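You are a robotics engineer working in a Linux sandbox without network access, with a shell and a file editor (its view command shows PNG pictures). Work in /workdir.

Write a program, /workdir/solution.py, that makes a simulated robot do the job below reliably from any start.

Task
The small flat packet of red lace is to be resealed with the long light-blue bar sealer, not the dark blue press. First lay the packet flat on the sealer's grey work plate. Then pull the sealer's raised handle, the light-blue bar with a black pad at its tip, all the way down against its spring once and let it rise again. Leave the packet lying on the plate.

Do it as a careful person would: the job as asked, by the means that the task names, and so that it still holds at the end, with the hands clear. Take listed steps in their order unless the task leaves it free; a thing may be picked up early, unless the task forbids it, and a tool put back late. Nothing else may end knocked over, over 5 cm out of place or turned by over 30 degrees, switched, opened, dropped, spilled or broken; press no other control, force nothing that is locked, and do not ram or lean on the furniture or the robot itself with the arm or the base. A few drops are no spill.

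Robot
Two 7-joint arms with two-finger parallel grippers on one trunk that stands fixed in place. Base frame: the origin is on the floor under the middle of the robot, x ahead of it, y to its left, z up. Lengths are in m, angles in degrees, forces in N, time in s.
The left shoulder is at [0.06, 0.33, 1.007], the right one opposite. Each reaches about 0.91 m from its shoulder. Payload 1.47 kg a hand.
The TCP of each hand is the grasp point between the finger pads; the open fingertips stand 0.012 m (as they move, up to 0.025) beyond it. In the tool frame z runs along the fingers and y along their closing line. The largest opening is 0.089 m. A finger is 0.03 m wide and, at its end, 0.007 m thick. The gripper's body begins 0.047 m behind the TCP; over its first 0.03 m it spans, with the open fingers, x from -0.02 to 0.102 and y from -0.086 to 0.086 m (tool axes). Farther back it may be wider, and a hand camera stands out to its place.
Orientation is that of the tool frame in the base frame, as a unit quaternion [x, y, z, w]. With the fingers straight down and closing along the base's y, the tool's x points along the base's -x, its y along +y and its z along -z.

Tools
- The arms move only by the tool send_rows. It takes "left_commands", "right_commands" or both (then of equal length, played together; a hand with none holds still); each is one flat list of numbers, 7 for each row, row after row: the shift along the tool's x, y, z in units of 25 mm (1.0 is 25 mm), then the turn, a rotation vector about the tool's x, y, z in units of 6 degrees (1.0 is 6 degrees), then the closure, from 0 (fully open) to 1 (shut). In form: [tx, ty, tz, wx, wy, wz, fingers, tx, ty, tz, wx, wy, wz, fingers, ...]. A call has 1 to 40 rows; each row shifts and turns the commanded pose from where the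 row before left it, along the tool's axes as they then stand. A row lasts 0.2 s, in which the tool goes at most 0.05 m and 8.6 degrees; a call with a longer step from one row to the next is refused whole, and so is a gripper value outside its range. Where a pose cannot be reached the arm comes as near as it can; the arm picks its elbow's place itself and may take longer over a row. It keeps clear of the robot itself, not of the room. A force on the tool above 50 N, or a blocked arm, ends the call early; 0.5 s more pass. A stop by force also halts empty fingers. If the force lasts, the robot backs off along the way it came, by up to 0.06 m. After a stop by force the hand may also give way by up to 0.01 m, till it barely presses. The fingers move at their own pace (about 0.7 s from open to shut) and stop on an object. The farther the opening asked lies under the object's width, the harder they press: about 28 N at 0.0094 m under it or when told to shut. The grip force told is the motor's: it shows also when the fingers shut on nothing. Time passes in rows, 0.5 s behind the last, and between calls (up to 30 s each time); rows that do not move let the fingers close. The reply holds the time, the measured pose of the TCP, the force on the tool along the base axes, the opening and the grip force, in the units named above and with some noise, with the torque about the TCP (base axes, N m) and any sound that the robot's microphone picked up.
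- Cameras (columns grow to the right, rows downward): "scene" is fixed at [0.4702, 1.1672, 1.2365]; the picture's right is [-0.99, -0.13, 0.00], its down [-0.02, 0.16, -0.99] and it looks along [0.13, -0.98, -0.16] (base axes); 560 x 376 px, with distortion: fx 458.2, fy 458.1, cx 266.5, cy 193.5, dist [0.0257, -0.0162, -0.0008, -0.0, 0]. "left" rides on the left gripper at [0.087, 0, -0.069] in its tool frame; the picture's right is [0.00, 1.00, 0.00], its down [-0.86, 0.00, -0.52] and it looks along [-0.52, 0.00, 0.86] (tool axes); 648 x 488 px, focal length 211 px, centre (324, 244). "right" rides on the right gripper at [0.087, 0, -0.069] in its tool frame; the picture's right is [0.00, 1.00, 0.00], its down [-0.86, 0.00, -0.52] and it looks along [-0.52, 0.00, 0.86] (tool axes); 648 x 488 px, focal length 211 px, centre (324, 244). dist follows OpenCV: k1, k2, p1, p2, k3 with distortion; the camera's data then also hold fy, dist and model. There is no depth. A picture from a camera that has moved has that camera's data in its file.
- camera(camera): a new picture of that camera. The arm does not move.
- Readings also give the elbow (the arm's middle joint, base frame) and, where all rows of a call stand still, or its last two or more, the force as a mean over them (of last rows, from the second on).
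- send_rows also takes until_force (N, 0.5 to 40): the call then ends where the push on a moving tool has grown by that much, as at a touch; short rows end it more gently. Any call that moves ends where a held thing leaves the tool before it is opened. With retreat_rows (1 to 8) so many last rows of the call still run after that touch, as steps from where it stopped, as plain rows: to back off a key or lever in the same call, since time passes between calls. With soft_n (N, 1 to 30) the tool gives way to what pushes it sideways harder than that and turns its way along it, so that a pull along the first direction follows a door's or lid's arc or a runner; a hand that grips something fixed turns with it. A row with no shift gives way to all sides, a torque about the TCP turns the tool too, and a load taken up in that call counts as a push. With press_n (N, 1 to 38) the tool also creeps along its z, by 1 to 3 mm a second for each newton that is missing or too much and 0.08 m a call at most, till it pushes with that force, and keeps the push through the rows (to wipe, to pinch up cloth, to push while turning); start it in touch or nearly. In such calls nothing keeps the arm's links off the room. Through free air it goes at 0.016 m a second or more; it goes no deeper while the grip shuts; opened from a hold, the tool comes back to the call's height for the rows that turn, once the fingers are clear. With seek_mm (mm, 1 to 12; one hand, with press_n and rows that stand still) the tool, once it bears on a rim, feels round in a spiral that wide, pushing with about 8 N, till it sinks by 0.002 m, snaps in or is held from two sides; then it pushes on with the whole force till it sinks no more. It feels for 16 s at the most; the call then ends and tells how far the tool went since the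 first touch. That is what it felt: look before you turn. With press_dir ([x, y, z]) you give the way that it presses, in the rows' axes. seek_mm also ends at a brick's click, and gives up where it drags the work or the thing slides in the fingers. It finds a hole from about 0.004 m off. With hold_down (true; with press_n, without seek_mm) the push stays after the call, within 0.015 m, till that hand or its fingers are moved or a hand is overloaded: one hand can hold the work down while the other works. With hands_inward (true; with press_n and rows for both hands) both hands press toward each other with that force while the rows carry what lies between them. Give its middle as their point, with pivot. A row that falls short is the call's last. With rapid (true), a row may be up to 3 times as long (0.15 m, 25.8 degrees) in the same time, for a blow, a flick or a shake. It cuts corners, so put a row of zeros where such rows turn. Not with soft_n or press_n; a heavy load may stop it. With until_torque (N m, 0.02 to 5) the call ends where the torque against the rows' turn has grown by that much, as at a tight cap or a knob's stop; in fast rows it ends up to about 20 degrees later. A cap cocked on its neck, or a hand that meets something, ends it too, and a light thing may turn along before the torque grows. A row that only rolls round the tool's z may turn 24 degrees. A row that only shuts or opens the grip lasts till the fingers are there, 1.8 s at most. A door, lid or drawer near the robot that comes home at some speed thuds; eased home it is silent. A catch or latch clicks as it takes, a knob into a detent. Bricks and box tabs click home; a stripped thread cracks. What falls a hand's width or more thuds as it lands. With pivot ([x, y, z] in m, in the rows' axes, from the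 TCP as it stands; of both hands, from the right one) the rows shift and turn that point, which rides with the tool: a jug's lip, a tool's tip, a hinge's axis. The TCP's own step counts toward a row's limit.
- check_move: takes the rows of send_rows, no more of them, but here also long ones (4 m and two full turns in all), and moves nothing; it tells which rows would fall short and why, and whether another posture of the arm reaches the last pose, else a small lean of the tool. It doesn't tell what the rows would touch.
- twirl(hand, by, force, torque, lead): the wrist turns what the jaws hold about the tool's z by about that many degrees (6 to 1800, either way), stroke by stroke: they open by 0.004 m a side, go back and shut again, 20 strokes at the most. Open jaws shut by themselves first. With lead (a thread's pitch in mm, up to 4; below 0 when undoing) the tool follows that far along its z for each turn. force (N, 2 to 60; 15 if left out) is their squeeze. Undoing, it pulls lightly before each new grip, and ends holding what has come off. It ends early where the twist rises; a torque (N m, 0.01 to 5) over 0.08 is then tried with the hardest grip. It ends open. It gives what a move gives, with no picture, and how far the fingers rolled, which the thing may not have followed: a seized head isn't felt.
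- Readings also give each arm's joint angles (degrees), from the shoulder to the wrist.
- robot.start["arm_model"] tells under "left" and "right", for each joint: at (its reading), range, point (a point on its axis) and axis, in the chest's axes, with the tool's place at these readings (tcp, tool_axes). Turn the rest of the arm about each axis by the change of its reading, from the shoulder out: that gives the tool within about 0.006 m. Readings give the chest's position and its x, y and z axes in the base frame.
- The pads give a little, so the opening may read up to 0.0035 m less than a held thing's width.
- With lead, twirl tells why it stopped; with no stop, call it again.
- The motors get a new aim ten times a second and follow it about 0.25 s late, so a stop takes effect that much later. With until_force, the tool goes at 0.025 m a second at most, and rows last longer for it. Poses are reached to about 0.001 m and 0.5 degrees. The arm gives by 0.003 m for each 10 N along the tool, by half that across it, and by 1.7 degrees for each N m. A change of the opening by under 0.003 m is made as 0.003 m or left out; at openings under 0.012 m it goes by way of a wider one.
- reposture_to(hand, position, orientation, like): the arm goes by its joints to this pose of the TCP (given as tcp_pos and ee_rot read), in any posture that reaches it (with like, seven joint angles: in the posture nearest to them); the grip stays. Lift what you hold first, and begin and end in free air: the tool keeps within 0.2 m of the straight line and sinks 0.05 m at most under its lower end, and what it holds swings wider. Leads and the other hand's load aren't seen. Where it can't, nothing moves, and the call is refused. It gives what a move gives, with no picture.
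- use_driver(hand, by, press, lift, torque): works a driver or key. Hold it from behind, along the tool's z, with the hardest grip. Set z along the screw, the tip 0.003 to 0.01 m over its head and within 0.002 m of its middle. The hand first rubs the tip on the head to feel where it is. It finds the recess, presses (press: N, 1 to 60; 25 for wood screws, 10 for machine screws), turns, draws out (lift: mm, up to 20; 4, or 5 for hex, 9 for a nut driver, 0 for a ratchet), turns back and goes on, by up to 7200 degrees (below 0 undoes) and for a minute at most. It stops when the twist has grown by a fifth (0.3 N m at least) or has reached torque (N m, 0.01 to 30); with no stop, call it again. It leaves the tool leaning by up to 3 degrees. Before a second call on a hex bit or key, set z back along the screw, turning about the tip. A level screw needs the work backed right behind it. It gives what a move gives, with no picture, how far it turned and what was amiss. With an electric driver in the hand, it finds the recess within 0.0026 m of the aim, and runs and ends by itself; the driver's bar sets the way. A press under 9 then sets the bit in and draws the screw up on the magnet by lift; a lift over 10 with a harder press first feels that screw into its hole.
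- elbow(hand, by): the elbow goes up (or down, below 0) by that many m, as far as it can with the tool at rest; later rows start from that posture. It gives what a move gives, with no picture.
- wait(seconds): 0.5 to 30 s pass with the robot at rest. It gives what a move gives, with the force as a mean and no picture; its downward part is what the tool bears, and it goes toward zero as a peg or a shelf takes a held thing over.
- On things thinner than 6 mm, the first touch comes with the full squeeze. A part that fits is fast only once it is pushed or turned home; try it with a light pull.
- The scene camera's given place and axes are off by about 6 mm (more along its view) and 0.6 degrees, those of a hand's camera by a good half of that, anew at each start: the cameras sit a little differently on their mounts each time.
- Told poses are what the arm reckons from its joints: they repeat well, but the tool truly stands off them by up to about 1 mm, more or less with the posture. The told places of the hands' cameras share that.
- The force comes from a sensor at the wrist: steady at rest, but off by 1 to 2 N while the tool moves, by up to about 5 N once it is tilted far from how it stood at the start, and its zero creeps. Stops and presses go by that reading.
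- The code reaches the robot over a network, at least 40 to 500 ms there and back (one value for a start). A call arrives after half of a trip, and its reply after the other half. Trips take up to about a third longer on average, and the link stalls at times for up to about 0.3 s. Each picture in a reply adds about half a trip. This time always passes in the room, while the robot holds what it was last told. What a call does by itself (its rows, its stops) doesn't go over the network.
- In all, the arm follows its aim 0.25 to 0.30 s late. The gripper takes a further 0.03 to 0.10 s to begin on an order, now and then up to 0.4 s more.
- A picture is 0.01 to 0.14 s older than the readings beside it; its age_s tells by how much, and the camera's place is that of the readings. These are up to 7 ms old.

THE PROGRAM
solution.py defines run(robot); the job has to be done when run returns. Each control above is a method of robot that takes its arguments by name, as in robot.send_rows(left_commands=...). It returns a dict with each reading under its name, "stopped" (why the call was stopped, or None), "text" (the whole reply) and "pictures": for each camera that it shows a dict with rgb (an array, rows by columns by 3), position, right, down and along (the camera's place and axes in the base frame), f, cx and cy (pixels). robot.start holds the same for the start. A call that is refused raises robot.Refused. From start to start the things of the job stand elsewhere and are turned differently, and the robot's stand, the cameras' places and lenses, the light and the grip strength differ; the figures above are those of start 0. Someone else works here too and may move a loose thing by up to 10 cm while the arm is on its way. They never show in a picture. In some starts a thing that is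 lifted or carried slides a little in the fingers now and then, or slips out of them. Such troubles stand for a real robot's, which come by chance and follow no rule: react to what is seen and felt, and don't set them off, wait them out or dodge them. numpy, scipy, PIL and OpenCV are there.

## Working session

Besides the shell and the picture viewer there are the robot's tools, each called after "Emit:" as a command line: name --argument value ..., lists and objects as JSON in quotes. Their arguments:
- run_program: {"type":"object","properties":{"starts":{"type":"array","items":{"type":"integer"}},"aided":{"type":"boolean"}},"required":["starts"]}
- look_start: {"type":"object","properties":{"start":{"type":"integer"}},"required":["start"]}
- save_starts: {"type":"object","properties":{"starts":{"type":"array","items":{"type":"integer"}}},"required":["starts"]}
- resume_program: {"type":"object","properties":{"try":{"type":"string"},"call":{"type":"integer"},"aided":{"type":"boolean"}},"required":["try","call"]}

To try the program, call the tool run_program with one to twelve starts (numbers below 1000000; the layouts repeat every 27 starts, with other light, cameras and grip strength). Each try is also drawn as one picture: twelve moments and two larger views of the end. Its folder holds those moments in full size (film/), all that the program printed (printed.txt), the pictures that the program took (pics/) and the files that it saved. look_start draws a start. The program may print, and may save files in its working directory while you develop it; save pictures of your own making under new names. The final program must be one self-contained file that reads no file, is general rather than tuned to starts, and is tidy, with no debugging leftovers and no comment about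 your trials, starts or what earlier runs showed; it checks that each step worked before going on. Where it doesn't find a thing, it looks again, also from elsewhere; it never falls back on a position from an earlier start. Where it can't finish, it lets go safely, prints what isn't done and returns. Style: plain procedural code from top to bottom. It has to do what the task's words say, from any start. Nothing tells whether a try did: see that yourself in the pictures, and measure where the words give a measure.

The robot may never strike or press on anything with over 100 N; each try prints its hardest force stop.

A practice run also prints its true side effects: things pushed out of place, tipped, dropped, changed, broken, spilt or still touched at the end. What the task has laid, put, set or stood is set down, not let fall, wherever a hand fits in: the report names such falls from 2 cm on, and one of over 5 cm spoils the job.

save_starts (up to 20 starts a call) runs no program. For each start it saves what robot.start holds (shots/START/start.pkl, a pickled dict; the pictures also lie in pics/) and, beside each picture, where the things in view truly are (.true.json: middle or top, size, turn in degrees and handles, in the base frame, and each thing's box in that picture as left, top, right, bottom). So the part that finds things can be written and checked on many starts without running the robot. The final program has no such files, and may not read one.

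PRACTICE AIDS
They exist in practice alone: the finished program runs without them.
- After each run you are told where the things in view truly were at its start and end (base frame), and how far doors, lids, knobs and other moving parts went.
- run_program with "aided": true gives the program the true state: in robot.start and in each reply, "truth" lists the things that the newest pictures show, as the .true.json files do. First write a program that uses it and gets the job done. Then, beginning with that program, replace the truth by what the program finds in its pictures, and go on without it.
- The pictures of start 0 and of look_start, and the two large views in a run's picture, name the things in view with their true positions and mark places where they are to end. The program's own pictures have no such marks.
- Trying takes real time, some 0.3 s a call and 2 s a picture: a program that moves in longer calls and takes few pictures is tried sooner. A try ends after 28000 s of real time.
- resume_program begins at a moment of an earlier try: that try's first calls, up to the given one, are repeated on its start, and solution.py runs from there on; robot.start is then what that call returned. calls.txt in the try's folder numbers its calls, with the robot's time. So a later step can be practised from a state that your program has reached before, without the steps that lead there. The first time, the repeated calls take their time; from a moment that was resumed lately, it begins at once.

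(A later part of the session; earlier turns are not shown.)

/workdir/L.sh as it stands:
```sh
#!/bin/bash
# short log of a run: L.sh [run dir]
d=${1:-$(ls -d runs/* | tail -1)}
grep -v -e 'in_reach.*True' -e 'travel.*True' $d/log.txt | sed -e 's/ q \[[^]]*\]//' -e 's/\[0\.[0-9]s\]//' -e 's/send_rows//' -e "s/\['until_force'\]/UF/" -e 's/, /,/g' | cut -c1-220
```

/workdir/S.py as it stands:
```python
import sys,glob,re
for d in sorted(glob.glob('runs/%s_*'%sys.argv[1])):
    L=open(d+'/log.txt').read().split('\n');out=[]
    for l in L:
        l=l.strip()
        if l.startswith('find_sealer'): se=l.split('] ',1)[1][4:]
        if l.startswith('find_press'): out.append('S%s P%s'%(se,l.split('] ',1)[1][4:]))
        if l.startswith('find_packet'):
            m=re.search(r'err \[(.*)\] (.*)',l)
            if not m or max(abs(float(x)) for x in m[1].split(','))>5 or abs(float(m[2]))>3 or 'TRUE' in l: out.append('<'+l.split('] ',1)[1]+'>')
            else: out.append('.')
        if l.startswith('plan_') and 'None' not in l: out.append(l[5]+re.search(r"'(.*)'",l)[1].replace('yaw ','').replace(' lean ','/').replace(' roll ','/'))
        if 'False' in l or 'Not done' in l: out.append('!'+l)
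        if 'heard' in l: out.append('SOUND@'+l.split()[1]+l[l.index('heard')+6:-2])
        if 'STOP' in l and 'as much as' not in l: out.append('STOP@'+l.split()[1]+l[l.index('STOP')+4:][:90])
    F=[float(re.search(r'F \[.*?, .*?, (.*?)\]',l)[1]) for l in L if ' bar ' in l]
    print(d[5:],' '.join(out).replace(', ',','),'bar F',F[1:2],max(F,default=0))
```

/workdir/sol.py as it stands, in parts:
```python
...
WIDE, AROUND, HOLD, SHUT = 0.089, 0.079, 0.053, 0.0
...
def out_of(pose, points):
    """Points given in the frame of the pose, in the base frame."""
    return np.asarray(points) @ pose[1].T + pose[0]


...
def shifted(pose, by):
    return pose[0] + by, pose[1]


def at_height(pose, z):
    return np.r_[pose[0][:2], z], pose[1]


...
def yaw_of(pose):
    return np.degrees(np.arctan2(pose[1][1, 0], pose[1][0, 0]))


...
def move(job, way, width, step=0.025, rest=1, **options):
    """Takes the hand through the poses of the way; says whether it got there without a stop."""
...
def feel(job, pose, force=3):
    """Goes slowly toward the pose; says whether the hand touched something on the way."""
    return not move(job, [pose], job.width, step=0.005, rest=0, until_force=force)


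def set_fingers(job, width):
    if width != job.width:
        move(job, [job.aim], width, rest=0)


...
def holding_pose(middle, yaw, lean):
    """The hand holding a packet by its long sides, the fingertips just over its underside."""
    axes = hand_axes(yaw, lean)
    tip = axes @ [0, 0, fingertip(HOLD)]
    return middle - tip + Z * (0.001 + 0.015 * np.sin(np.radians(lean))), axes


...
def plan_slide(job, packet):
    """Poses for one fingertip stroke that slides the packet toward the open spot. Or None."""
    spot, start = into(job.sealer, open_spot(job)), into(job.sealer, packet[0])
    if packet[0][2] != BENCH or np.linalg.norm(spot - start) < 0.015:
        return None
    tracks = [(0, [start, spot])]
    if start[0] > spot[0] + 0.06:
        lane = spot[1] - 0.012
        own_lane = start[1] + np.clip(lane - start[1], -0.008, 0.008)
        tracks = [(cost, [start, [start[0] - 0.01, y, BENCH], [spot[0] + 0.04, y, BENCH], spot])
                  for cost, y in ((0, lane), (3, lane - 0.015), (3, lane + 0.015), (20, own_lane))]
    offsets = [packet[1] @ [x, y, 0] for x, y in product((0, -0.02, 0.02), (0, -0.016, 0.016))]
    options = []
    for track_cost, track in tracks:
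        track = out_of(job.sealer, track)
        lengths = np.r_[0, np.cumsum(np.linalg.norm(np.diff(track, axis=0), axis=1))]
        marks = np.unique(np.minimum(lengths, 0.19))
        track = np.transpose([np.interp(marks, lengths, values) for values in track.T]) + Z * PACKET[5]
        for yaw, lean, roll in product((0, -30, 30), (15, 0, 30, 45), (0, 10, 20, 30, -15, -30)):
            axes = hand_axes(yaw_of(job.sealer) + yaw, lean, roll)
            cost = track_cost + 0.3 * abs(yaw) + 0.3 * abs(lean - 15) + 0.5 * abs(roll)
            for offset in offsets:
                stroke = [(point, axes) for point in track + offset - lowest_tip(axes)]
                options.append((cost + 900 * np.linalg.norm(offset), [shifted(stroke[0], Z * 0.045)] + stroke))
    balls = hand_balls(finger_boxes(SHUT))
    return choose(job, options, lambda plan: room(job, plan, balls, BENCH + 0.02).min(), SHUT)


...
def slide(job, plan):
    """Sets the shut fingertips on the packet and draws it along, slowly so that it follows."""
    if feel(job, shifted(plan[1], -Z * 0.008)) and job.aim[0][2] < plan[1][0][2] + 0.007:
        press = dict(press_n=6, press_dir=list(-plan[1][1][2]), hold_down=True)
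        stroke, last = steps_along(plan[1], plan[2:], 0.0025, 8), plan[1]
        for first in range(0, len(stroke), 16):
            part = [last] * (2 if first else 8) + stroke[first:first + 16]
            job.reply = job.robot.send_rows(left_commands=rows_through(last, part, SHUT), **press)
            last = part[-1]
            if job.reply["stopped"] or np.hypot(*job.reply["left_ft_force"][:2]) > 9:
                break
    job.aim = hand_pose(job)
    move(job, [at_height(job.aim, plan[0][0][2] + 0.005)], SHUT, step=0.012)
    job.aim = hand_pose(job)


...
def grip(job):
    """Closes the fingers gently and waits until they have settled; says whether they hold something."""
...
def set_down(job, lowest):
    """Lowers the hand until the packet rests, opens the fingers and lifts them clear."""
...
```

View /workdir/runs/021_start63/film.png

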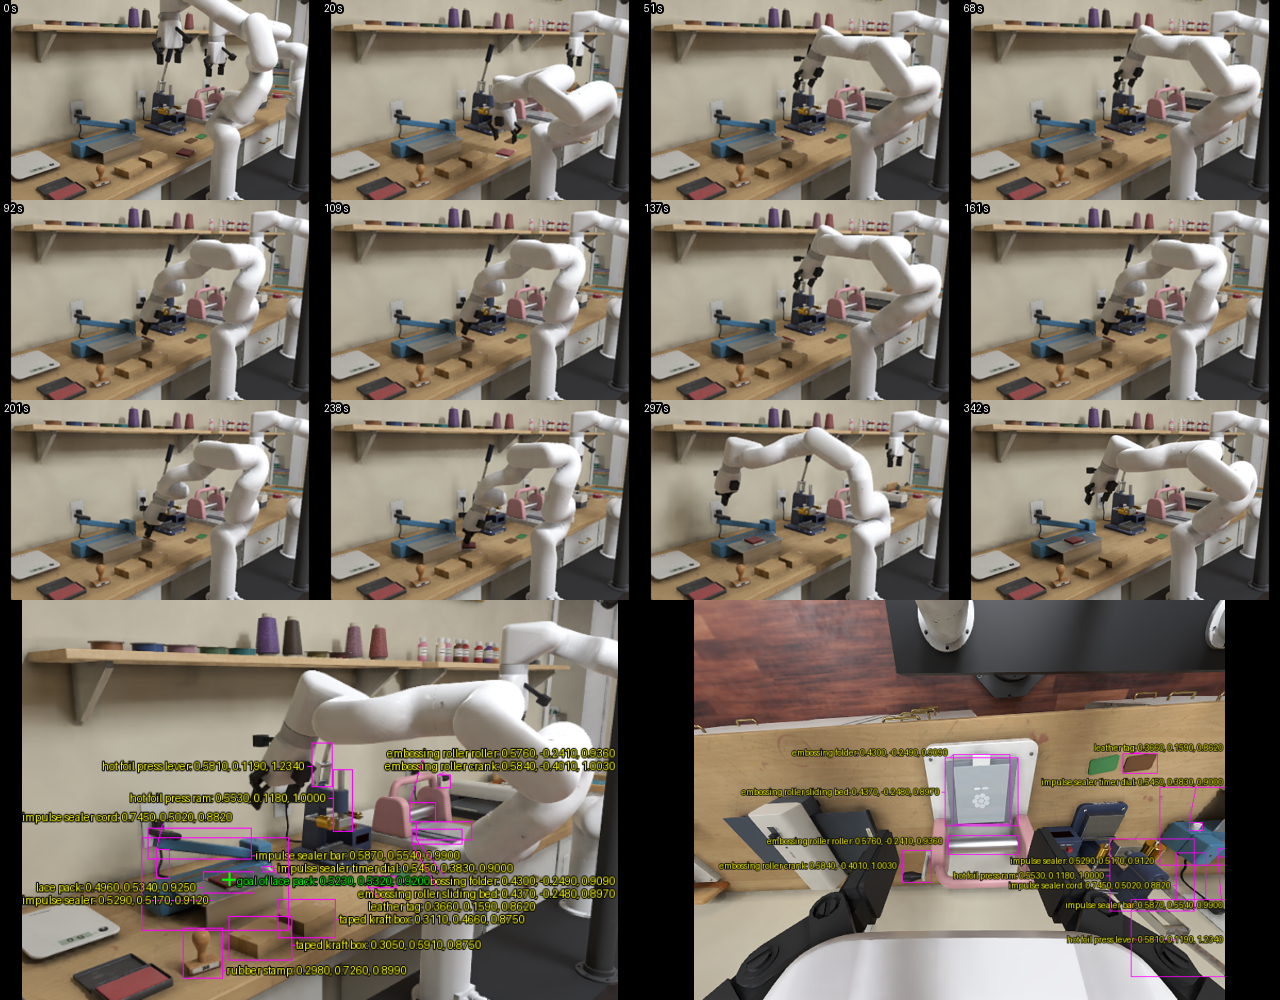

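```bash
cd /workdir && cp sol.py sol_v021.py && python3 - <<'EOF'
s=open('sol.py').read()
def rep(a,b):
    global s
    assert s.count(a)==1,a
    s=s.replace(a,b)
rep('''    """Sets the shut fingertips on the packet and draws it along, slowly so that it follows."""
    if feel(job, shifted(plan[1], -Z * 0.008)) and job.aim[0][2] < plan[1][0][2] + 0.007:
''','''    """Sets the shut fingertips on the packet and draws it along, slowly so that it follows.

    A packet that leans on the plate's edge is drawn off it; the fingertips follow it down.
    """
    if feel(job, shifted(plan[1], -Z * 0.008)):
''')
rep("[shifted(stroke[0], Z * 0.045)]","[shifted(stroke[0], Z * 0.06)]")
open('sol.py','w').write(s)
EOF
timeout 500 python3 t13.py 2>&1 | grep -v '^[0-9]* | CARRY' | cut -c1-100
cat > drop2.txt <<'EOF'

_carry=carry;_n=[0]
def carry(job,plan):
    if _n[0]: return _carry(job,plan)
    if feel(job, plan[1]) or not grip(job): return set_down(job,plan[1][0][2])
    _n[0]=1
    x=_S['T']['sealer jaw']['top'][0]
    v,dy=min(_CASES.items(),key=lambda c:abs(c[0]-x))[1]
    lean=np.degrees(np.arcsin(plan[1][1][2,0]))
    p=at_height(holding_pose(out_of(job.sealer,[-.07,v,0]),yaw_of(job.sealer)+dy,abs(lean)),plan[-2][0][2])
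    move(job,plan[2:-2]+[p],HOLD,step=0.015)
    set_fingers(job,AROUND);job.let_go_at=job.aim[0];move(job,[shifted(job.aim,Z*.05)],AROUND)
_CASES={.468:(-.135,-45),.532:(-.145,-75),.495:(-.14,25),.555:(-.13,-85),.712:(-.152,50)}
EOF
cat sol.py dbg.txt drop2.txt > solution.py
```

```text
1 | slide yaw 3 lean 15 roll -10 n5 room 0.022 3s | CARRY yaw 54 lean 9 roll -0 n7 room 0.022
2 | slide yaw 11 lean 28 roll -20 n5 room 0.021 1s | CARRY yaw -78 lean 9 roll -0 n7 room 0.022
5 | slide yaw 0 lean 30 roll -0 n5 room 0.022 0s | CARRY yaw 72 lean 9 roll -0 n7 room 0.022
10 | slide yaw 19 lean 42 roll -20 n5 room 0.022 1s | CARRY yaw 20 lean 9 roll -0 n7 room 0.022
12 | slide yaw 6 lean 29 roll -10 n4 room 0.022 1s | slide yaw 3 lean 15 roll -10 n5 room 0.022 0s |
13 | slide yaw 0 lean 15 roll -0 n5 room 0.022 2s | CARRY yaw 70 lean 9 roll -0 n7 room 0.022
14 | slide yaw 5 lean 14 roll -20 n5 room 0.020 10s | CARRY yaw 5 lean 9 roll -0 n7 room 0.022
17 | slide yaw -0 lean 15 roll -0 n5 room 0.020 4s | CARRY yaw 16 lean 9 roll -0 n7 room 0.022
20 | slide yaw 0 lean 30 roll -0 n5 room 0.022 1s | CARRY yaw -43 lean 9 roll -0 n7 room 0.022
21 | slide yaw -0 lean 30 roll -0 n4 room 0.021 2s | slide yaw 3 lean 15 roll -10 n5 room 0.022 0s |
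```

Emit:
run_program --starts '[22,24,4,7,0]' --aided true

```text
start 22: the program ran to its end; ended at 414 s after 201 calls; force stops 0; side effects: none; picture: runs/022_start22/film.png
truly, at the start (base frame, m): lace pack middle [0.297, 0.236, 0.865], turned 97.0 degrees; sealer jaw top [0.468, 0.51, 0.92], turned -87.0 degrees; impulse sealer bar middle [0.532, 0.532, 0.99], turned to -0.0 degrees (shut 0.0, open 18.0); hot foil press lever middle [0.528, 0.097, 1.234], turned to -0.0 degrees (shut 0.0, open 62.0); hot foil press ram middle [0.5, 0.096, 1.0], slid to -0.0 (shut -0.002, open 0.058); leather tag middle [0.318, 0.046, 0.862], turned -77.0 degrees; leather tag middle [0.313, 0.136, 0.862], turned -82.0 degrees; hot foil press power switch middle [0.546, -0.009, 0.937], slid to 0.0 (shut 0.0, open 0.016); taped kraft box middle [0.257, 0.443, 0.875], turned -83.0 degrees; embossing folder middle [0.378, -0.271, 0.909], turned to -0.0 degrees (shut 0.0, open 80.0); embossing roller sliding bed middle [0.385, -0.271, 0.897], slid to 0.0 (shut 0.0, open 0.285)
truly, at the end (base frame, m): lace pack middle [0.383, 0.367, 0.891], turned 63.0 degrees; sealer jaw top [0.469, 0.51, 0.92], turned -87.0 degrees; impulse sealer bar middle [0.533, 0.532, 0.99], turned to -0.0 degrees (shut 0.0, open 18.0); taped kraft box middle [0.257, 0.443, 0.875], turned -83.0 degrees; impulse sealer timer dial middle [0.491, 0.361, 0.9], turned to 0.0 degrees (shut 0.0, open 120.0); taped kraft box middle [0.25, 0.568, 0.875], turned -79.0 degrees; impulse sealer middle [0.475, 0.496, 0.912], turned -87.0 degrees; embossing folder middle [0.378, -0.271, 0.909], turned to -0.0 degrees (shut 0.0, open 80.0); embossing roller sliding bed middle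 [0.385, -0.271, 0.897], slid to 0.0 (shut 0.0, open 0.285); embossing roller crank middle [0.533, -0.423, 1.003], turned to 0.0 degrees (shut 0.0, open 360.0); rubber stamp middle [0.243, 0.703, 0.899], turned -97.0 degrees; embossing roller roller middle [0.525, -0.264, 0.936], turned to 0.0 degrees (shut 0.0, open 360.0); hot foil press ram middle [0.5, 0.096, 1.0], slid to -0.0 (shut -0.002, open 0.058); leather tag middle [0.313, 0.136, 0.862], turned -82.0 degrees; hot foil press lever middle [0.528, 0.097, 1.234], turned to -0.0 degrees (shut 0.0, open 62.0); impulse sealer cord middle [0.691, 0.48, 0.882]
truly, parts that move: impulse sealer bar turns from 0 (shut) to 18 (open) degrees: -0 at the start, -0 to -0 on the way, -0 at the end; hot foil press lever turns from 0 (shut) to 62 (open) degrees: -0 at the start, -0 to -0 on the way, -0 at the end; hot foil press ram slides from -2 (shut) to 58 (open) mm: -0 at the start, -0 to -0 on the way, -0 at the end; hot foil press power switch slides from 0 (shut) to 16 (open) mm: 0 at the start, 0 to 0 on the way, 0 at the end; embossing folder turns from 0 (shut) to 80 (open) degrees: -0 at the start, -0 to -0 on the way, -0 at the end; embossing roller sliding bed slides from 0 (shut) to 285 (open) mm: 0 at the start, 0 to 0 on the way, 0 at the end; embossing roller crank turns from 0 (shut) to 360 (open) degrees: 0 at the start, 0 to 0 on the way, 0 at the end; embossing roller roller turns from 0 (shut) to 360 (open) degrees: 0 at the start, 0 to 0 on the way, 0 at the end
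['Not done: laying the packet on the plate, pulling the handle down and letting it rise (the packet would not come to lie on the plate).']

start 24: the program ran to its end; ended at 352 s after 172 calls; force stops 0; side effects: none; picture: runs/022_start24/film.png
truly, at the start (base frame, m): lace pack middle [0.342, 0.321, 0.865], turned -101.0 degrees; sealer jaw top [0.532, 0.528, 0.92], turned -88.0 degrees; impulse sealer bar middle [0.596, 0.549, 0.99], turned to -0.0 degrees (shut 0.0, open 18.0); hot foil press lever middle [0.581, 0.115, 1.234], turned to -0.0 degrees (shut 0.0, open 62.0); hot foil press ram middle [0.554, 0.114, 1.0], slid to -0.0 (shut -0.002, open 0.058); leather tag middle [0.37, 0.069, 0.862], turned -78.0 degrees; leather tag middle [0.367, 0.159, 0.862], turned -83.0 degrees; hot foil press power switch middle [0.597, 0.008, 0.937], slid to 0.0 (shut 0.0, open 0.016); embossing folder middle [0.422, -0.25, 0.909], turned to -0.0 degrees (shut 0.0, open 80.0); taped kraft box middle [0.319, 0.467, 0.875], turned -84.0 degrees; embossing roller sliding bed middle [0.429, -0.25, 0.897], slid to 0.0 (shut 0.0, open 0.285)
truly, at the end (base frame, m): lace pack middle [0.429, 0.284, 0.865], turned -176.0 degrees; sealer jaw top [0.532, 0.53, 0.92], turned -89.0 degrees; impulse sealer bar middle [0.597, 0.55, 0.99], turned to -0.0 degrees (shut 0.0, open 18.0); taped kraft box middle [0.319, 0.467, 0.875], turned -84.0 degrees; impulse sealer timer dial middle [0.551, 0.38, 0.9], turned to 0.0 degrees (shut 0.0, open 120.0); taped kraft box middle [0.315, 0.592, 0.875], turned -80.0 degrees; impulse sealer middle [0.538, 0.515, 0.912], turned -89.0 degrees; embossing folder middle [0.422, -0.25, 0.909], turned to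 -0.0 degrees (shut 0.0, open 80.0); embossing roller sliding bed middle [0.429, -0.25, 0.897], slid to 0.0 (shut 0.0, open 0.285); rubber stamp middle [0.311, 0.727, 0.899], turned -98.0 degrees; embossing roller crank middle [0.574, -0.405, 1.003], turned to 0.0 degrees (shut 0.0, open 360.0); embossing roller roller middle [0.569, -0.246, 0.936], turned to 0.0 degrees (shut 0.0, open 360.0); leather tag middle [0.367, 0.159, 0.862], turned -83.0 degrees; hot foil press ram middle [0.554, 0.114, 1.0], slid to -0.0 (shut -0.002, open 0.058); hot foil press lever middle [0.581, 0.115, 1.234], turned to -0.0 degrees (shut 0.0, open 62.0); impulse sealer cord middle [0.753, 0.494, 0.882]
truly, parts that move: impulse sealer bar turns from 0 (shut) to 18 (open) degrees: -0 at the start, -0 to -0 on the way, -0 at the end; hot foil press lever turns from 0 (shut) to 62 (open) degrees: -0 at the start, -0 to -0 on the way, -0 at the end; hot foil press ram slides from -2 (shut) to 58 (open) mm: -0 at the start, -0 to -0 on the way, -0 at the end; hot foil press power switch slides from 0 (shut) to 16 (open) mm: 0 at the start, 0 to 0 on the way, 0 at the end; embossing folder turns from 0 (shut) to 80 (open) degrees: -0 at the start, -0 to -0 on the way, -0 at the end; embossing roller sliding bed slides from 0 (shut) to 285 (open) mm: 0 at the start, 0 to 0 on the way, 0 at the end; embossing roller crank turns from 0 (shut) to 360 (open) degrees: 0 at the start, 0 to 0 on the way, 0 at the end; embossing roller roller turns from 0 (shut) to 360 (open) degrees: 0 at the start, 0 to 0 on the way, 0 at the end
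['Not done: laying the packet on the plate, pulling the handle down and letting it rise (the packet would not come to lie on the plate).']

start 4: the program ran to its end; ended at 140 s after 93 calls; force stops 0; side effects: none; picture: runs/022_start4/film.png
truly, at the start (base frame, m): lace pack middle [0.297, 0.234, 0.865], turned -73.0 degrees; sealer jaw top [0.495, 0.509, 0.92], turned -87.0 degrees; impulse sealer bar middle [0.559, 0.531, 0.99], turned to -0.0 degrees (shut 0.0, open 18.0); hot foil press lever middle [0.553, 0.096, 1.234], turned to -0.0 degrees (shut 0.0, open 62.0); hot foil press ram middle [0.526, 0.095, 1.0], slid to -0.0 (shut -0.002, open 0.058); leather tag middle [0.343, 0.046, 0.862], turned -77.0 degrees; hot foil press power switch middle [0.571, -0.01, 0.937], slid to 0.0 (shut 0.0, open 0.016); leather tag middle [0.338, 0.136, 0.862], turned -82.0 degrees; embossing folder middle [0.402, -0.272, 0.909], turned to -0.0 degrees (shut 0.0, open 80.0)
truly, at the end (base frame, m): lace pack middle [0.468, 0.509, 0.925], turned -88.0 degrees; sealer jaw top [0.495, 0.509, 0.92], turned -87.0 degrees; impulse sealer bar middle [0.559, 0.531, 0.99], turned to -0.0 degrees (shut 0.0, open 18.0); taped kraft box middle [0.283, 0.443, 0.875], turned -83.0 degrees; impulse sealer timer dial middle [0.517, 0.36, 0.9], turned to 0.0 degrees (shut 0.0, open 120.0); taped kraft box middle [0.277, 0.568, 0.875], turned -79.0 degrees; impulse sealer middle [0.501, 0.494, 0.912], turned -87.0 degrees; embossing folder middle [0.402, -0.272, 0.909], turned to -0.0 degrees (shut 0.0, open 80.0); rubber stamp middle [0.27, 0.703, 0.899], turned -97.0 degrees; embossing roller sliding bed middle [0.408, -0.271, 0.897], slid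 to 0.0 (shut 0.0, open 0.285); embossing roller crank middle [0.556, -0.424, 1.003], turned to 0.0 degrees (shut 0.0, open 360.0); embossing roller roller middle [0.548, -0.264, 0.936], turned to 0.0 degrees (shut 0.0, open 360.0); hot foil press ram middle [0.526, 0.095, 1.0], slid to -0.0 (shut -0.002, open 0.058); leather tag middle [0.338, 0.136, 0.862], turned -82.0 degrees; hot foil press lever middle [0.553, 0.096, 1.234], turned to -0.0 degrees (shut 0.0, open 62.0); impulse sealer cord middle [0.717, 0.478, 0.882]
truly, parts that move: impulse sealer bar turns from 0 (shut) to 18 (open) degrees: -0 at the start, -0 to 18 on the way, -0 at the end; hot foil press lever turns from 0 (shut) to 62 (open) degrees: -0 at the start, -0 to -0 on the way, -0 at the end; hot foil press ram slides from -2 (shut) to 58 (open) mm: -0 at the start, -0 to -0 on the way, -0 at the end; hot foil press power switch slides from 0 (shut) to 16 (open) mm: 0 at the start, 0 to 0 on the way, 0 at the end; embossing folder turns from 0 (shut) to 80 (open) degrees: -0 at the start, -0 to -0 on the way, -0 at the end; embossing roller sliding bed slides from 0 (shut) to 285 (open) mm: 0 at the start, 0 to 0 on the way, 0 at the end; embossing roller crank turns from 0 (shut) to 360 (open) degrees: 0 at the start, 0 to 0 on the way, 0 at the end; embossing roller roller turns from 0 (shut) to 360 (open) degrees: 0 at the start, 0 to 0 on the way, 0 at the end
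['Done: the packet lies on the plate; the handle went down once and is up again.']

start 7: the program ran to its end; ended at 73 s after 48 calls; force stops 0; side effects: none; picture: runs/022_start7/film.png
truly, at the start (base frame, m): lace pack middle [0.304, 0.312, 0.865], turned -128.0 degrees; sealer jaw top [0.555, 0.495, 0.92], turned -94.0 degrees; impulse sealer bar middle [0.621, 0.509, 0.99], turned to -0.0 degrees (shut 0.0, open 18.0); hot foil press lever middle [0.566, 0.078, 1.234], turned to -0.0 degrees (shut 0.0, open 62.0); hot foil press ram middle [0.538, 0.08, 1.0], slid to -0.0 (shut -0.002, open 0.058); leather tag middle [0.351, 0.052, 0.862], turned -84.0 degrees; leather tag middle [0.357, 0.141, 0.862], turned -89.0 degrees; hot foil press power switch middle [0.572, -0.03, 0.937], slid to 0.0 (shut 0.0, open 0.016); embossing folder middle [0.374, -0.27, 0.909], turned to -0.0 degrees (shut 0.0, open 80.0); embossing roller sliding bed middle [0.381, -0.271, 0.897], slid to 0.0 (shut 0.0, open 0.285); embossing roller roller middle [0.521, -0.28, 0.936], turned to 0.0 degrees (shut 0.0, open 360.0)
truly, at the end (base frame, m): lace pack middle [0.479, 0.369, 0.906], turned 176.0 degrees; sealer jaw top [0.555, 0.495, 0.92], turned -94.0 degrees; impulse sealer bar middle [0.621, 0.509, 0.99], turned to -0.0 degrees (shut 0.0, open 18.0); taped kraft box middle [0.337, 0.453, 0.875], turned -90.0 degrees; taped kraft box middle [0.345, 0.578, 0.875], turned -86.0 degrees; impulse sealer timer dial middle [0.56, 0.344, 0.9], turned to 0.0 degrees (shut 0.0, open 120.0); impulse sealer middle [0.559, 0.479, 0.912], turned -94.0 degrees; embossing folder middle [0.374, -0.27, 0.909], turned to -0.0 degrees (shut 0.0, open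 80.0); embossing roller crank middle [0.51, -0.439, 1.003], turned to 0.0 degrees (shut 0.0, open 360.0); embossing roller sliding bed middle [0.381, -0.271, 0.897], slid to 0.0 (shut 0.0, open 0.285); rubber stamp middle [0.353, 0.713, 0.899], turned -104.0 degrees; embossing roller roller middle [0.521, -0.28, 0.936], turned to 0.0 degrees (shut 0.0, open 360.0); leather tag middle [0.357, 0.141, 0.862], turned -89.0 degrees; hot foil press ram middle [0.538, 0.08, 1.0], slid to -0.0 (shut -0.002, open 0.058); hot foil press lever middle [0.566, 0.078, 1.234], turned to -0.0 degrees (shut 0.0, open 62.0); impulse sealer cord middle [0.772, 0.439, 0.882]
truly, parts that move: impulse sealer bar turns from 0 (shut) to 18 (open) degrees: -0 at the start, -0 to -0 on the way, -0 at the end; hot foil press lever turns from 0 (shut) to 62 (open) degrees: -0 at the start, -0 to -0 on the way, -0 at the end; hot foil press ram slides from -2 (shut) to 58 (open) mm: -0 at the start, -0 to -0 on the way, -0 at the end; hot foil press power switch slides from 0 (shut) to 16 (open) mm: 0 at the start, 0 to 0 on the way, 0 at the end; embossing folder turns from 0 (shut) to 80 (open) degrees: -0 at the start, -0 to -0 on the way, -0 at the end; embossing roller sliding bed slides from 0 (shut) to 285 (open) mm: 0 at the start, 0 to 0 on the way, 0 at the end; embossing roller roller turns from 0 (shut) to 360 (open) degrees: 0 at the start, 0 to 0 on the way, 0 at the end; embossing roller crank turns from 0 (shut) to 360 (open) degrees: 0 at the start, 0 to 0 on the way, 0 at the end
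['Not done: laying the packet on the plate, pulling the handle down and letting it rise (the packet is nowhere to be seen).']

start 0: the program ran to its end; ended at 377 s after 199 calls; force stops 0; side effects: none; picture: runs/022_start0/film.png
truly, at the start (base frame, m): lace pack middle [0.453, 0.266, 0.865], turned -92.0 degrees; sealer jaw top [0.712, 0.477, 0.92], turned -95.0 degrees; impulse sealer bar middle [0.779, 0.49, 0.99], turned to -0.0 degrees (shut 0.0, open 18.0); leather tag middle [0.497, 0.039, 0.862], turned -85.0 degrees; hot foil press lever middle [0.713, 0.06, 1.234], turned to -0.0 degrees (shut 0.0, open 62.0); leather tag middle [0.506, 0.129, 0.862], turned -90.0 degrees; hot foil press ram middle [0.685, 0.063, 1.0], slid to -0.0 (shut -0.002, open 0.058)
truly, at the end (base frame, m): lace pack middle [0.682, 0.479, 0.924], turned -95.0 degrees; sealer jaw top [0.713, 0.477, 0.92], turned -95.0 degrees; impulse sealer bar middle [0.779, 0.49, 0.99], turned to -0.0 degrees (shut 0.0, open 18.0); taped kraft box middle [0.493, 0.441, 0.875], turned -91.0 degrees; impulse sealer timer dial middle [0.714, 0.326, 0.9], turned to 0.0 degrees (shut 0.0, open 120.0); taped kraft box middle [0.505, 0.566, 0.875], turned -87.0 degrees; impulse sealer middle [0.716, 0.462, 0.912], turned -95.0 degrees; rubber stamp middle [0.517, 0.7, 0.899], turned -105.0 degrees; embossing folder middle [0.512, -0.283, 0.909], turned to -0.0 degrees (shut 0.0, open 80.0); embossing roller sliding bed middle [0.519, -0.284, 0.897], slid to 0.0 (shut 0.0, open 0.285); leather tag middle [0.506, 0.129, 0.862], turned -90.0 degrees; hot foil press ram middle [0.685, 0.063, 1.0], slid to -0.0 (shut -0.002, open 0.058); hot foil press lever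 middle [0.713, 0.06, 1.234], turned to -0.0 degrees (shut 0.0, open 62.0); impulse sealer cord middle [0.928, 0.416, 0.882]; parcel scale tare button middle [0.766, 0.743, 0.879], slid to -0.0 (shut 0.0, open 0.002); embossing roller crank middle [0.644, -0.455, 1.003], turned to 0.0 degrees (shut 0.0, open 360.0)
truly, parts that move: impulse sealer bar turns from 0 (shut) to 18 (open) degrees: -0 at the start, -0 to 18 on the way, -0 at the end; hot foil press lever turns from 0 (shut) to 62 (open) degrees: -0 at the start, -0 to -0 on the way, -0 at the end; hot foil press ram slides from -2 (shut) to 58 (open) mm: -0 at the start, -0 to -0 on the way, -0 at the end; embossing folder turns from 0 (shut) to 80 (open) degrees: -0 at the start, -0 to -0 on the way, -0 at the end; embossing roller sliding bed slides from 0 (shut) to 285 (open) mm: 0 at the start, 0 to 0 on the way, 0 at the end; embossing roller crank turns from 0 (shut) to 360 (open) degrees: 0 at the start, 0 to 0 on the way, 0 at the end; impulse sealer timer dial turns from 0 (shut) to 120 (open) degrees: 0 at the start, 0 to 0 on the way, 0 at the end; hot foil press power switch slides from 0 (shut) to 16 (open) mm: 0 at the start, 0 to 0 on the way, 0 at the end
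['Done: the packet lies on the plate; the handle went down once and is up again.']
```

```bash
cd /workdir && python3 S.py 022 | sed 's/ err [^>]*>/>/g' | cut -c1-520
```

```text
022_start0 S[-0.6,-1.9,0.0] -0.3 P[-0.5,-2.0,0.0] -1.3 . c1/9/-0 . c4/9/-0 !grip[0.0s] False . c1/9/-0 . c1/9/-0 <at [-0.07,-0.153,0.86] yaw 47 TRUE [-0.073,-0.155,0.898] tilt 34 yaw -39.0> s30/45/-0 <None TRUE [-0.073,-0.155,0.898] tilt 34 yaw -39.0> <at [-0.07,-0.152,0.86] yaw 53 TRUE [-0.073,-0.156,0.898] tilt 33 yaw -39.0> s-16/26/30 <at [-0.074,-0.152,0.86] yaw 55 TRUE [-0.073,-0.156,0.898] tilt 33 yaw -39.0> s-16/26/30 <at [-0.071,-0.153,0.86] yaw 52 TRUE [-0.073,-0.157,0.898] tilt 33 yaw -40.0> s30/45/-0 <No
022_start22 S[1.8,1.4,0.0] -0.4 P[0.7,-0.5,0.0] -0.6 <at [-0.18,-0.265,0.86] yaw 3> c3/9/-0 . c3/9/-0 <at [-0.066,-0.123,0.86] yaw -49 TRUE [-0.073,-0.135,0.907] tilt 47 yaw 35.0> s-16/26/30 <at [-0.078,-0.123,0.86] yaw -45 TRUE [-0.073,-0.135,0.907] tilt 47 yaw 35.0> s-16/26/30 <at [-0.066,-0.125,0.86] yaw -45 TRUE [-0.073,-0.136,0.907] tilt 46 yaw 35.0> s-16/26/30 <at [-0.078,-0.123,0.86] yaw -45 TRUE [-0.073,-0.136,0.907] tilt 46 yaw 35.0> s-16/26/30 <at [-0.066,-0.125,0.86] yaw -49 TRUE [-0.073,-0.136,0.907] ti
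022_start24 S[-1.0,2.2,0.0] -0.7 P[0.4,-2.1,0.0] -0.2 . c-12/9/-0 . c-12/9/-0 <at [-0.067,-0.136,0.86] yaw -84 TRUE [-0.07,-0.144,0.902] tilt 42 yaw -171.0> s30/45/-0 <None TRUE [-0.07,-0.144,0.902] tilt 42 yaw -171.0> STOP@52.3 stopped in row 7 (left hand): the arm was blocked (arm near the robot's body); the comman <at [-0.058,-0.14,0.86] yaw 85 TRUE [-0.062,-0.148,0.899] tilt 42 yaw -178.0> s-4/14/15 <at [-0.071,-0.137,0.86] yaw -77 TRUE [-0.062,-0.148,0.899] tilt 42 yaw -178.0> s-4/14/15 <at [-0.061,-0.141,0.86
022_start4 S[0.4,1.0,0.0] -0.7 P[-0.8,-2.8,0.0] -1.0 . c14/9/-0 . c15/9/-0 !grip[0.0s] False . c15/9/-0 . c15/9/-0 . s-4/14/15 . s-4/14/15 . c9/9/-0 . c9/9/-0 . SOUND@124.6 thud . bar F [5.6] 23.9
022_start7 S[-1.1,2.2,0.0] -0.4 P[0.1,-1.4,0.0] -1.2 . c-31/9/-0 . c-33/9/-0 !grip[0.0s] False . c-34/9/-0 . c-34/9/-0 <None TRUE [-0.066,-0.133,0.906] tilt 56 yaw 176.0> <None TRUE [-0.066,-0.133,0.906] tilt 56 yaw 176.0> <None TRUE [-0.066,-0.133,0.906] tilt 56 yaw 176.0> <None TRUE [-0.066,-0.133,0.906] tilt 56 yaw 176.0> <None TRUE [-0.066,-0.133,0.906] tilt 56 yaw 176.0> <None TRUE [-0.066,-0.133,0.906] tilt 56 yaw 176.0> !Not done: laying the packet on the plate,pulling the handle down and letting it rise (th
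```

```bash
cd /workdir; for s in 0 4 7; do echo "== $s"; ./L.sh runs/022_start$s | grep -B5 -A1 -m1 'grip False' | cut -c1-110; done; echo "== 24"; ./L.sh runs/022_start24 | grep -B5 -A3 -m1 'blocked' | cut -c1-200; echo "== 22"; ./L.sh runs/022_start22 | grep -B3 -A7 -m1 'press_n' | cut -c1-130
```

```text
== 0
  plan_carry ('yaw 4 lean 9 roll -0',[[-0.239,-0.234,0.885],[-0.239,-0.234,0.921],[-0.112,-0.249,0.921],[-0.11
t 19.6  n=2  p [0.4511,0.2651,0.9354] F [0.2,0.1,0.1] w 0.0787 g 0   
t 22.5  n=11 UF p [0.4509,0.2652,0.8847] F [0.0,0.0,0.2] w 0.0787 g 0   
t 23.6  n=1  p [0.4508,0.2653,0.8847] F [0.1,0.0,0.3] w 0.0529 g 0   
t 24.8 wait n=0  p [0.4508,0.2653,0.8847] F [-0.3,0.0,0.3] w 0.0529 g 0   
  grip False
t 25.9  n=1  p [0.4508,0.2653,0.8847] F [-0.2,-0.1,0.2] w 0.0787 g 0   
== 4
  plan_carry ('yaw 15 lean 9 roll -0',[[-0.21,-0.269,0.885],[-0.21,-0.269,0.921],[-0.111,-0.251,0.921],[-0.111
t 15.6  n=2  p [0.2967,0.2328,0.9354] F [0.2,0.0,-0.3] w 0.0788 g 0   
t 18.4  n=11 UF p [0.2951,0.2338,0.8851] F [-0.3,0.0,-0.2] w 0.0788 g 0   
t 19.8  n=1  p [0.2952,0.2338,0.8852] F [-0.2,-0.1,0.0] w 0.0528 g 0   
t 20.8 wait n=0  p [0.2952,0.2338,0.8852] F [0.0,-0.1,0.0] w 0.0528 g 0   
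  grip False
t 21.8  n=1  p [0.2952,0.2338,0.8852] F [0.0,-0.1,0.1] w 0.0788 g 0   
== 7
  plan_carry ('yaw -33 lean 9 roll -0',[[-0.237,-0.202,0.885],[-0.237,-0.202,0.921],[-0.11,-0.248,0.921],[-0.1
t 16.1  n=2  p [0.3033,0.3136,0.9354] F [-0.4,0.2,0.0] w 0.0789 g 0   
t 18.9  n=11 UF p [0.3022,0.3123,0.8847] F [-0.1,0.3,-0.1] w 0.0789 g 0   
t 19.9  n=1  p [0.3022,0.3123,0.8847] F [-0.1,0.2,-0.2] w 0.0529 g 0   
t 21.0 wait n=0  p [0.3022,0.3123,0.8847] F [-0.1,0.4,-0.1] w 0.0529 g 0   
  grip False
t 22.0  n=1  p [0.3022,0.3123,0.8847] F [-0.1,0.3,-0.2] w 0.0789 g 0   
== 24
t 39.7  n=1  p [0.4051,0.3178,1.1598] F [-1.4,1.4,-0.6] w 0.0000 g 23   
t 42.4  n=10  p [0.4634,0.3695,0.9584] F [-1.0,1.6,-0.3] w 0.0000 g 22   
  find_packet None TRUE [-0.07,-0.144,0.902] tilt 42 yaw -171.0
t 44.9  n=14 UF p [0.4628,0.3694,0.9288] F [-2.3,0.6,0.6] w 0.0000 g 23  STOP stopped in row 8 (left hand): the force on the tool changed by as much as was asked; the commanded pose now li 
t 50.4  n=24 ['press_n'] p [0.4514,0.3326,0.8977] F [-2.2,1.3,0.4] w 0.0000 g 22   
t 52.3  n=18 ['press_n'] p [0.4479,0.3266,0.89] F [-1.2,1.5,-0.8] w 0.0000 g 23  STOP stopped in row 7 (left hand): the arm was blocked (arm near the robot's body); the commanded pose is now the m 
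t 54.6  n=8  p [0.4481,0.3264,0.9641] F [-1.0,2.0,-0.7] w 0.0000 g 23   
t 57.3  n=10  p [0.4054,0.3179,1.16] F [-1.3,1.6,-0.6] w 0.0000 g 23   
t 58.7  n=1  p [0.4053,0.3178,1.1601] F [-1.1,1.4,-0.6] w 0.0888 g 0   
== 22
  plan_slide[1.3s] ('yaw -16 lean 26 roll 30',[[-0.074,-0.157,0.899],[-0.105,-0.283,0.899]])
t 41.4  n=2  p [0.4033,0.3512,0.9588] F [0.0,-0.1,0.0] w 0.0000 g 23   
t 43.6  n=14 UF p [0.4031,0.3505,0.933] F [0.0,-0.8,0.7] w 0.0000 g 23  STOP stopped in row 8 (left hand): the force on the tool c
t 49.0  n=24 ['press_n'] p [0.3959,0.3122,0.8959] F [0.2,-0.4,0.3] w 0.0000 g 23   
t 53.2  n=18 ['press_n'] p [0.3887,0.2745,0.8868] F [0.1,3.4,5.8] w 0.0000 g 22   
t 57.5  n=18 ['press_n'] p [0.3817,0.2351,0.8866] F [0.1,4.1,7.2] w 0.0000 g 22   
t 59.3  n=6 ['press_n'] p [0.3793,0.2251,0.8868] F [0.4,1.9,3.7] w 0.0000 g 22   
t 61.6  n=8  p [0.3793,0.2244,0.9628] F [0.3,-0.3,0.1] w 0.0000 g 23   
t 64.2  n=10  p [0.3509,0.2965,1.1601] F [0.0,-0.1,0.2] w 0.0000 g 23   
t 65.7  n=1  p [0.3509,0.2964,1.1601] F [-0.1,-0.1,0.1] w 0.0888 g 0   
  find_packet at [-0.066,-0.125,0.86] yaw -45 TRUE [-0.073,-0.136,0.907] tilt 46 yaw 35.0 err [7.0,11.0,-42.0] 13.0
```

```bash
cd /workdir && for s in 0 4 7; do echo "== $s"; ./L.sh runs/022_start$s | grep -e find_packet -e wait -e 'grip ' | head -8 | cut -c1-100; done; for d in runs/020_* runs/021_*; do echo -n "${d:5} "; ./L.sh $d | grep -B3 'grip ' | grep '^t' | sed 's/.*p \[[^,]*,[^,]*,\([^]]*\)\] F \[[^,]*,[^,]*,\([^]]*\)\] w \(.*\)/z\1 F\2 \3/' | tr -s ' \n' ' ' | cut -c1-170; echo; done
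```

```text
== 0
  find_packet at [-0.235,-0.234,0.86] yaw 1 err [2.0,-1.0,0.0] -2.0
  find_packet at [-0.236,-0.234,0.86] yaw 4 err [1.0,-1.0,0.0] 0.2
t 24.8 wait n=0  p [0.4508,0.2653,0.8847] F [-0.3,0.0,0.3] w 0.0529 g 0   
  grip False
  find_packet at [-0.158,-0.264,0.86] yaw 1 err [2.0,-1.0,0.0] -1.5
  find_packet at [-0.157,-0.265,0.86] yaw 1 err [2.0,-1.0,0.0] -1.7
t 44.3 wait n=0  p [0.5264,0.227,0.8878] F [-0.4,0.1,3.2] w 0.0549 g 5   
  grip True
== 4
  find_packet at [-0.206,-0.269,0.86] yaw 14 err [3.0,-0.0,0.0] -1.0
  find_packet at [-0.207,-0.268,0.86] yaw 15 err [2.0,0.0,0.0] 0.7
t 20.8 wait n=0  p [0.2952,0.2338,0.8852] F [0.0,-0.1,0.0] w 0.0528 g 0   
  grip False
  find_packet at [-0.131,-0.275,0.86] yaw 15 err [3.0,-1.0,0.0] 0.5
  find_packet at [-0.133,-0.274,0.86] yaw 15 err [1.0,1.0,0.0] -0.1
t 37.7 wait n=0  p [0.3699,0.2309,0.8869] F [-0.5,-0.5,2.9] w 0.0547 g 5   
  grip True
== 7
  find_packet at [-0.234,-0.204,0.86] yaw -31 err [2.0,-1.0,0.0] 3.0
  find_packet at [-0.234,-0.203,0.86] yaw -33 err [2.0,-1.0,0.0] 0.8
t 21.0 wait n=0  p [0.3022,0.3123,0.8847] F [-0.1,0.4,-0.1] w 0.0529 g 0   
  grip False
  find_packet at [-0.157,-0.237,0.86] yaw -34 err [2.0,-1.0,0.0] -0.5
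  find_packet at [-0.157,-0.237,0.86] yaw -34 err [2.0,-1.0,0.0] 0.0
t 38.1 wait n=0  p [0.3786,0.2737,0.8867] F [-0.4,0.4,2.9] w 0.0547 g 5   
  grip True
020_start34 z0.8826 F0.6 0.0788 g 0 z0.8848 F2.9 0.0548 g 4 z0.8849 F3.0 0.0552 g 5 

020_start40 z0.8828 F-0.1 0.0788 g 0 z0.8847 F3.3 0.0549 g 6 z0.8847 F2.8 0.0551 g 6 

020_start42 z0.8832 F-0.2 0.0788 g 0 z0.8848 F3.4 0.0553 g 6 z0.8848 F3.1 0.0553 g 5 

020_start45 z0.8835 F0.3 0.0788 g 0 z0.8848 F3.5 0.0547 g 4 z0.8848 F3.4 0.0547 g 4 

020_start46 z0.8829 F0.1 0.0787 g 0 z0.8845 F3.1 0.0557 g 6 z0.8845 F2.9 0.0557 g 6 

020_start48 z0.8828 F-0.2 0.0788 g 0 z0.8844 F2.4 0.0543 g 6 z0.8844 F2.3 0.0543 g 6 

020_start50 z0.8824 F0.1 0.0789 g 0 z0.8837 F3.2 0.0556 g 6 z0.8839 F2.2 0.0553 g 5 z0.8823 F0.0 0.0789 g 0 z0.8835 F2.5 0.0553 g 7 z0.8835 F3.1 0.0553 g 6 

020_start51 z0.8831 F0.0 0.0787 g 0 z0.885 F3.6 0.0557 g 6 z0.885 F3.4 0.0557 g 6 

020_start52 z0.8826 F-0.1 0.0788 g 0 z0.8842 F3.0 0.0552 g 5 z0.8842 F2.8 0.0552 g 6 

020_start53 z0.8831 F0.3 0.0788 g 0 z0.8848 F3.5 0.0548 g 4 z0.8848 F3.4 0.0548 g 5 

021_start54 z0.8853 F0.2 0.0788 g 0 z0.8871 F3.0 0.0550 g 5 z0.8872 F3.1 0.0550 g 4 z0.8851 F0.3 0.0788 g 0 z0.8872 F3.1 0.0550 g 5 z0.8872 F3.2 0.0550 g 5 

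021_start56 z0.885 F0.3 0.0788 g 0 z0.8871 F3.2 0.0556 g 6 z0.8871 F3.1 0.0556 g 6 

021_start57 z0.8871 F-0.3 0.0789 g 0 z0.8895 F3.3 0.0549 g 5 z0.8895 F2.8 0.0549 g 5 

021_start59 z0.8854 F0.3 0.0789 g 0 z0.8869 F3.3 0.0547 g 5 z0.8869 F3.4 0.0547 g 5 

021_start63 z0.8852 F0.5 0.0789 g 0 z0.8874 F3.1 0.0545 g 6 z0.8874 F3.3 0.0545 g 6 z0.8858 F0.4 0.0789 g 0 z0.8874 F4.0 0.0545 g 6 z0.8873 F3.3 0.0547 g 5 

021_start64 z0.885 F-0.1 0.0784 g 0 z0.8871 F3.3 0.0547 g 5 z0.8871 F3.4 0.0547 g 4 

021_start68 z0.8845 F0.2 0.0783 g 0 z0.886 F2.7 0.0543 g 4 z0.886 F2.8 0.0543 g 4 
```

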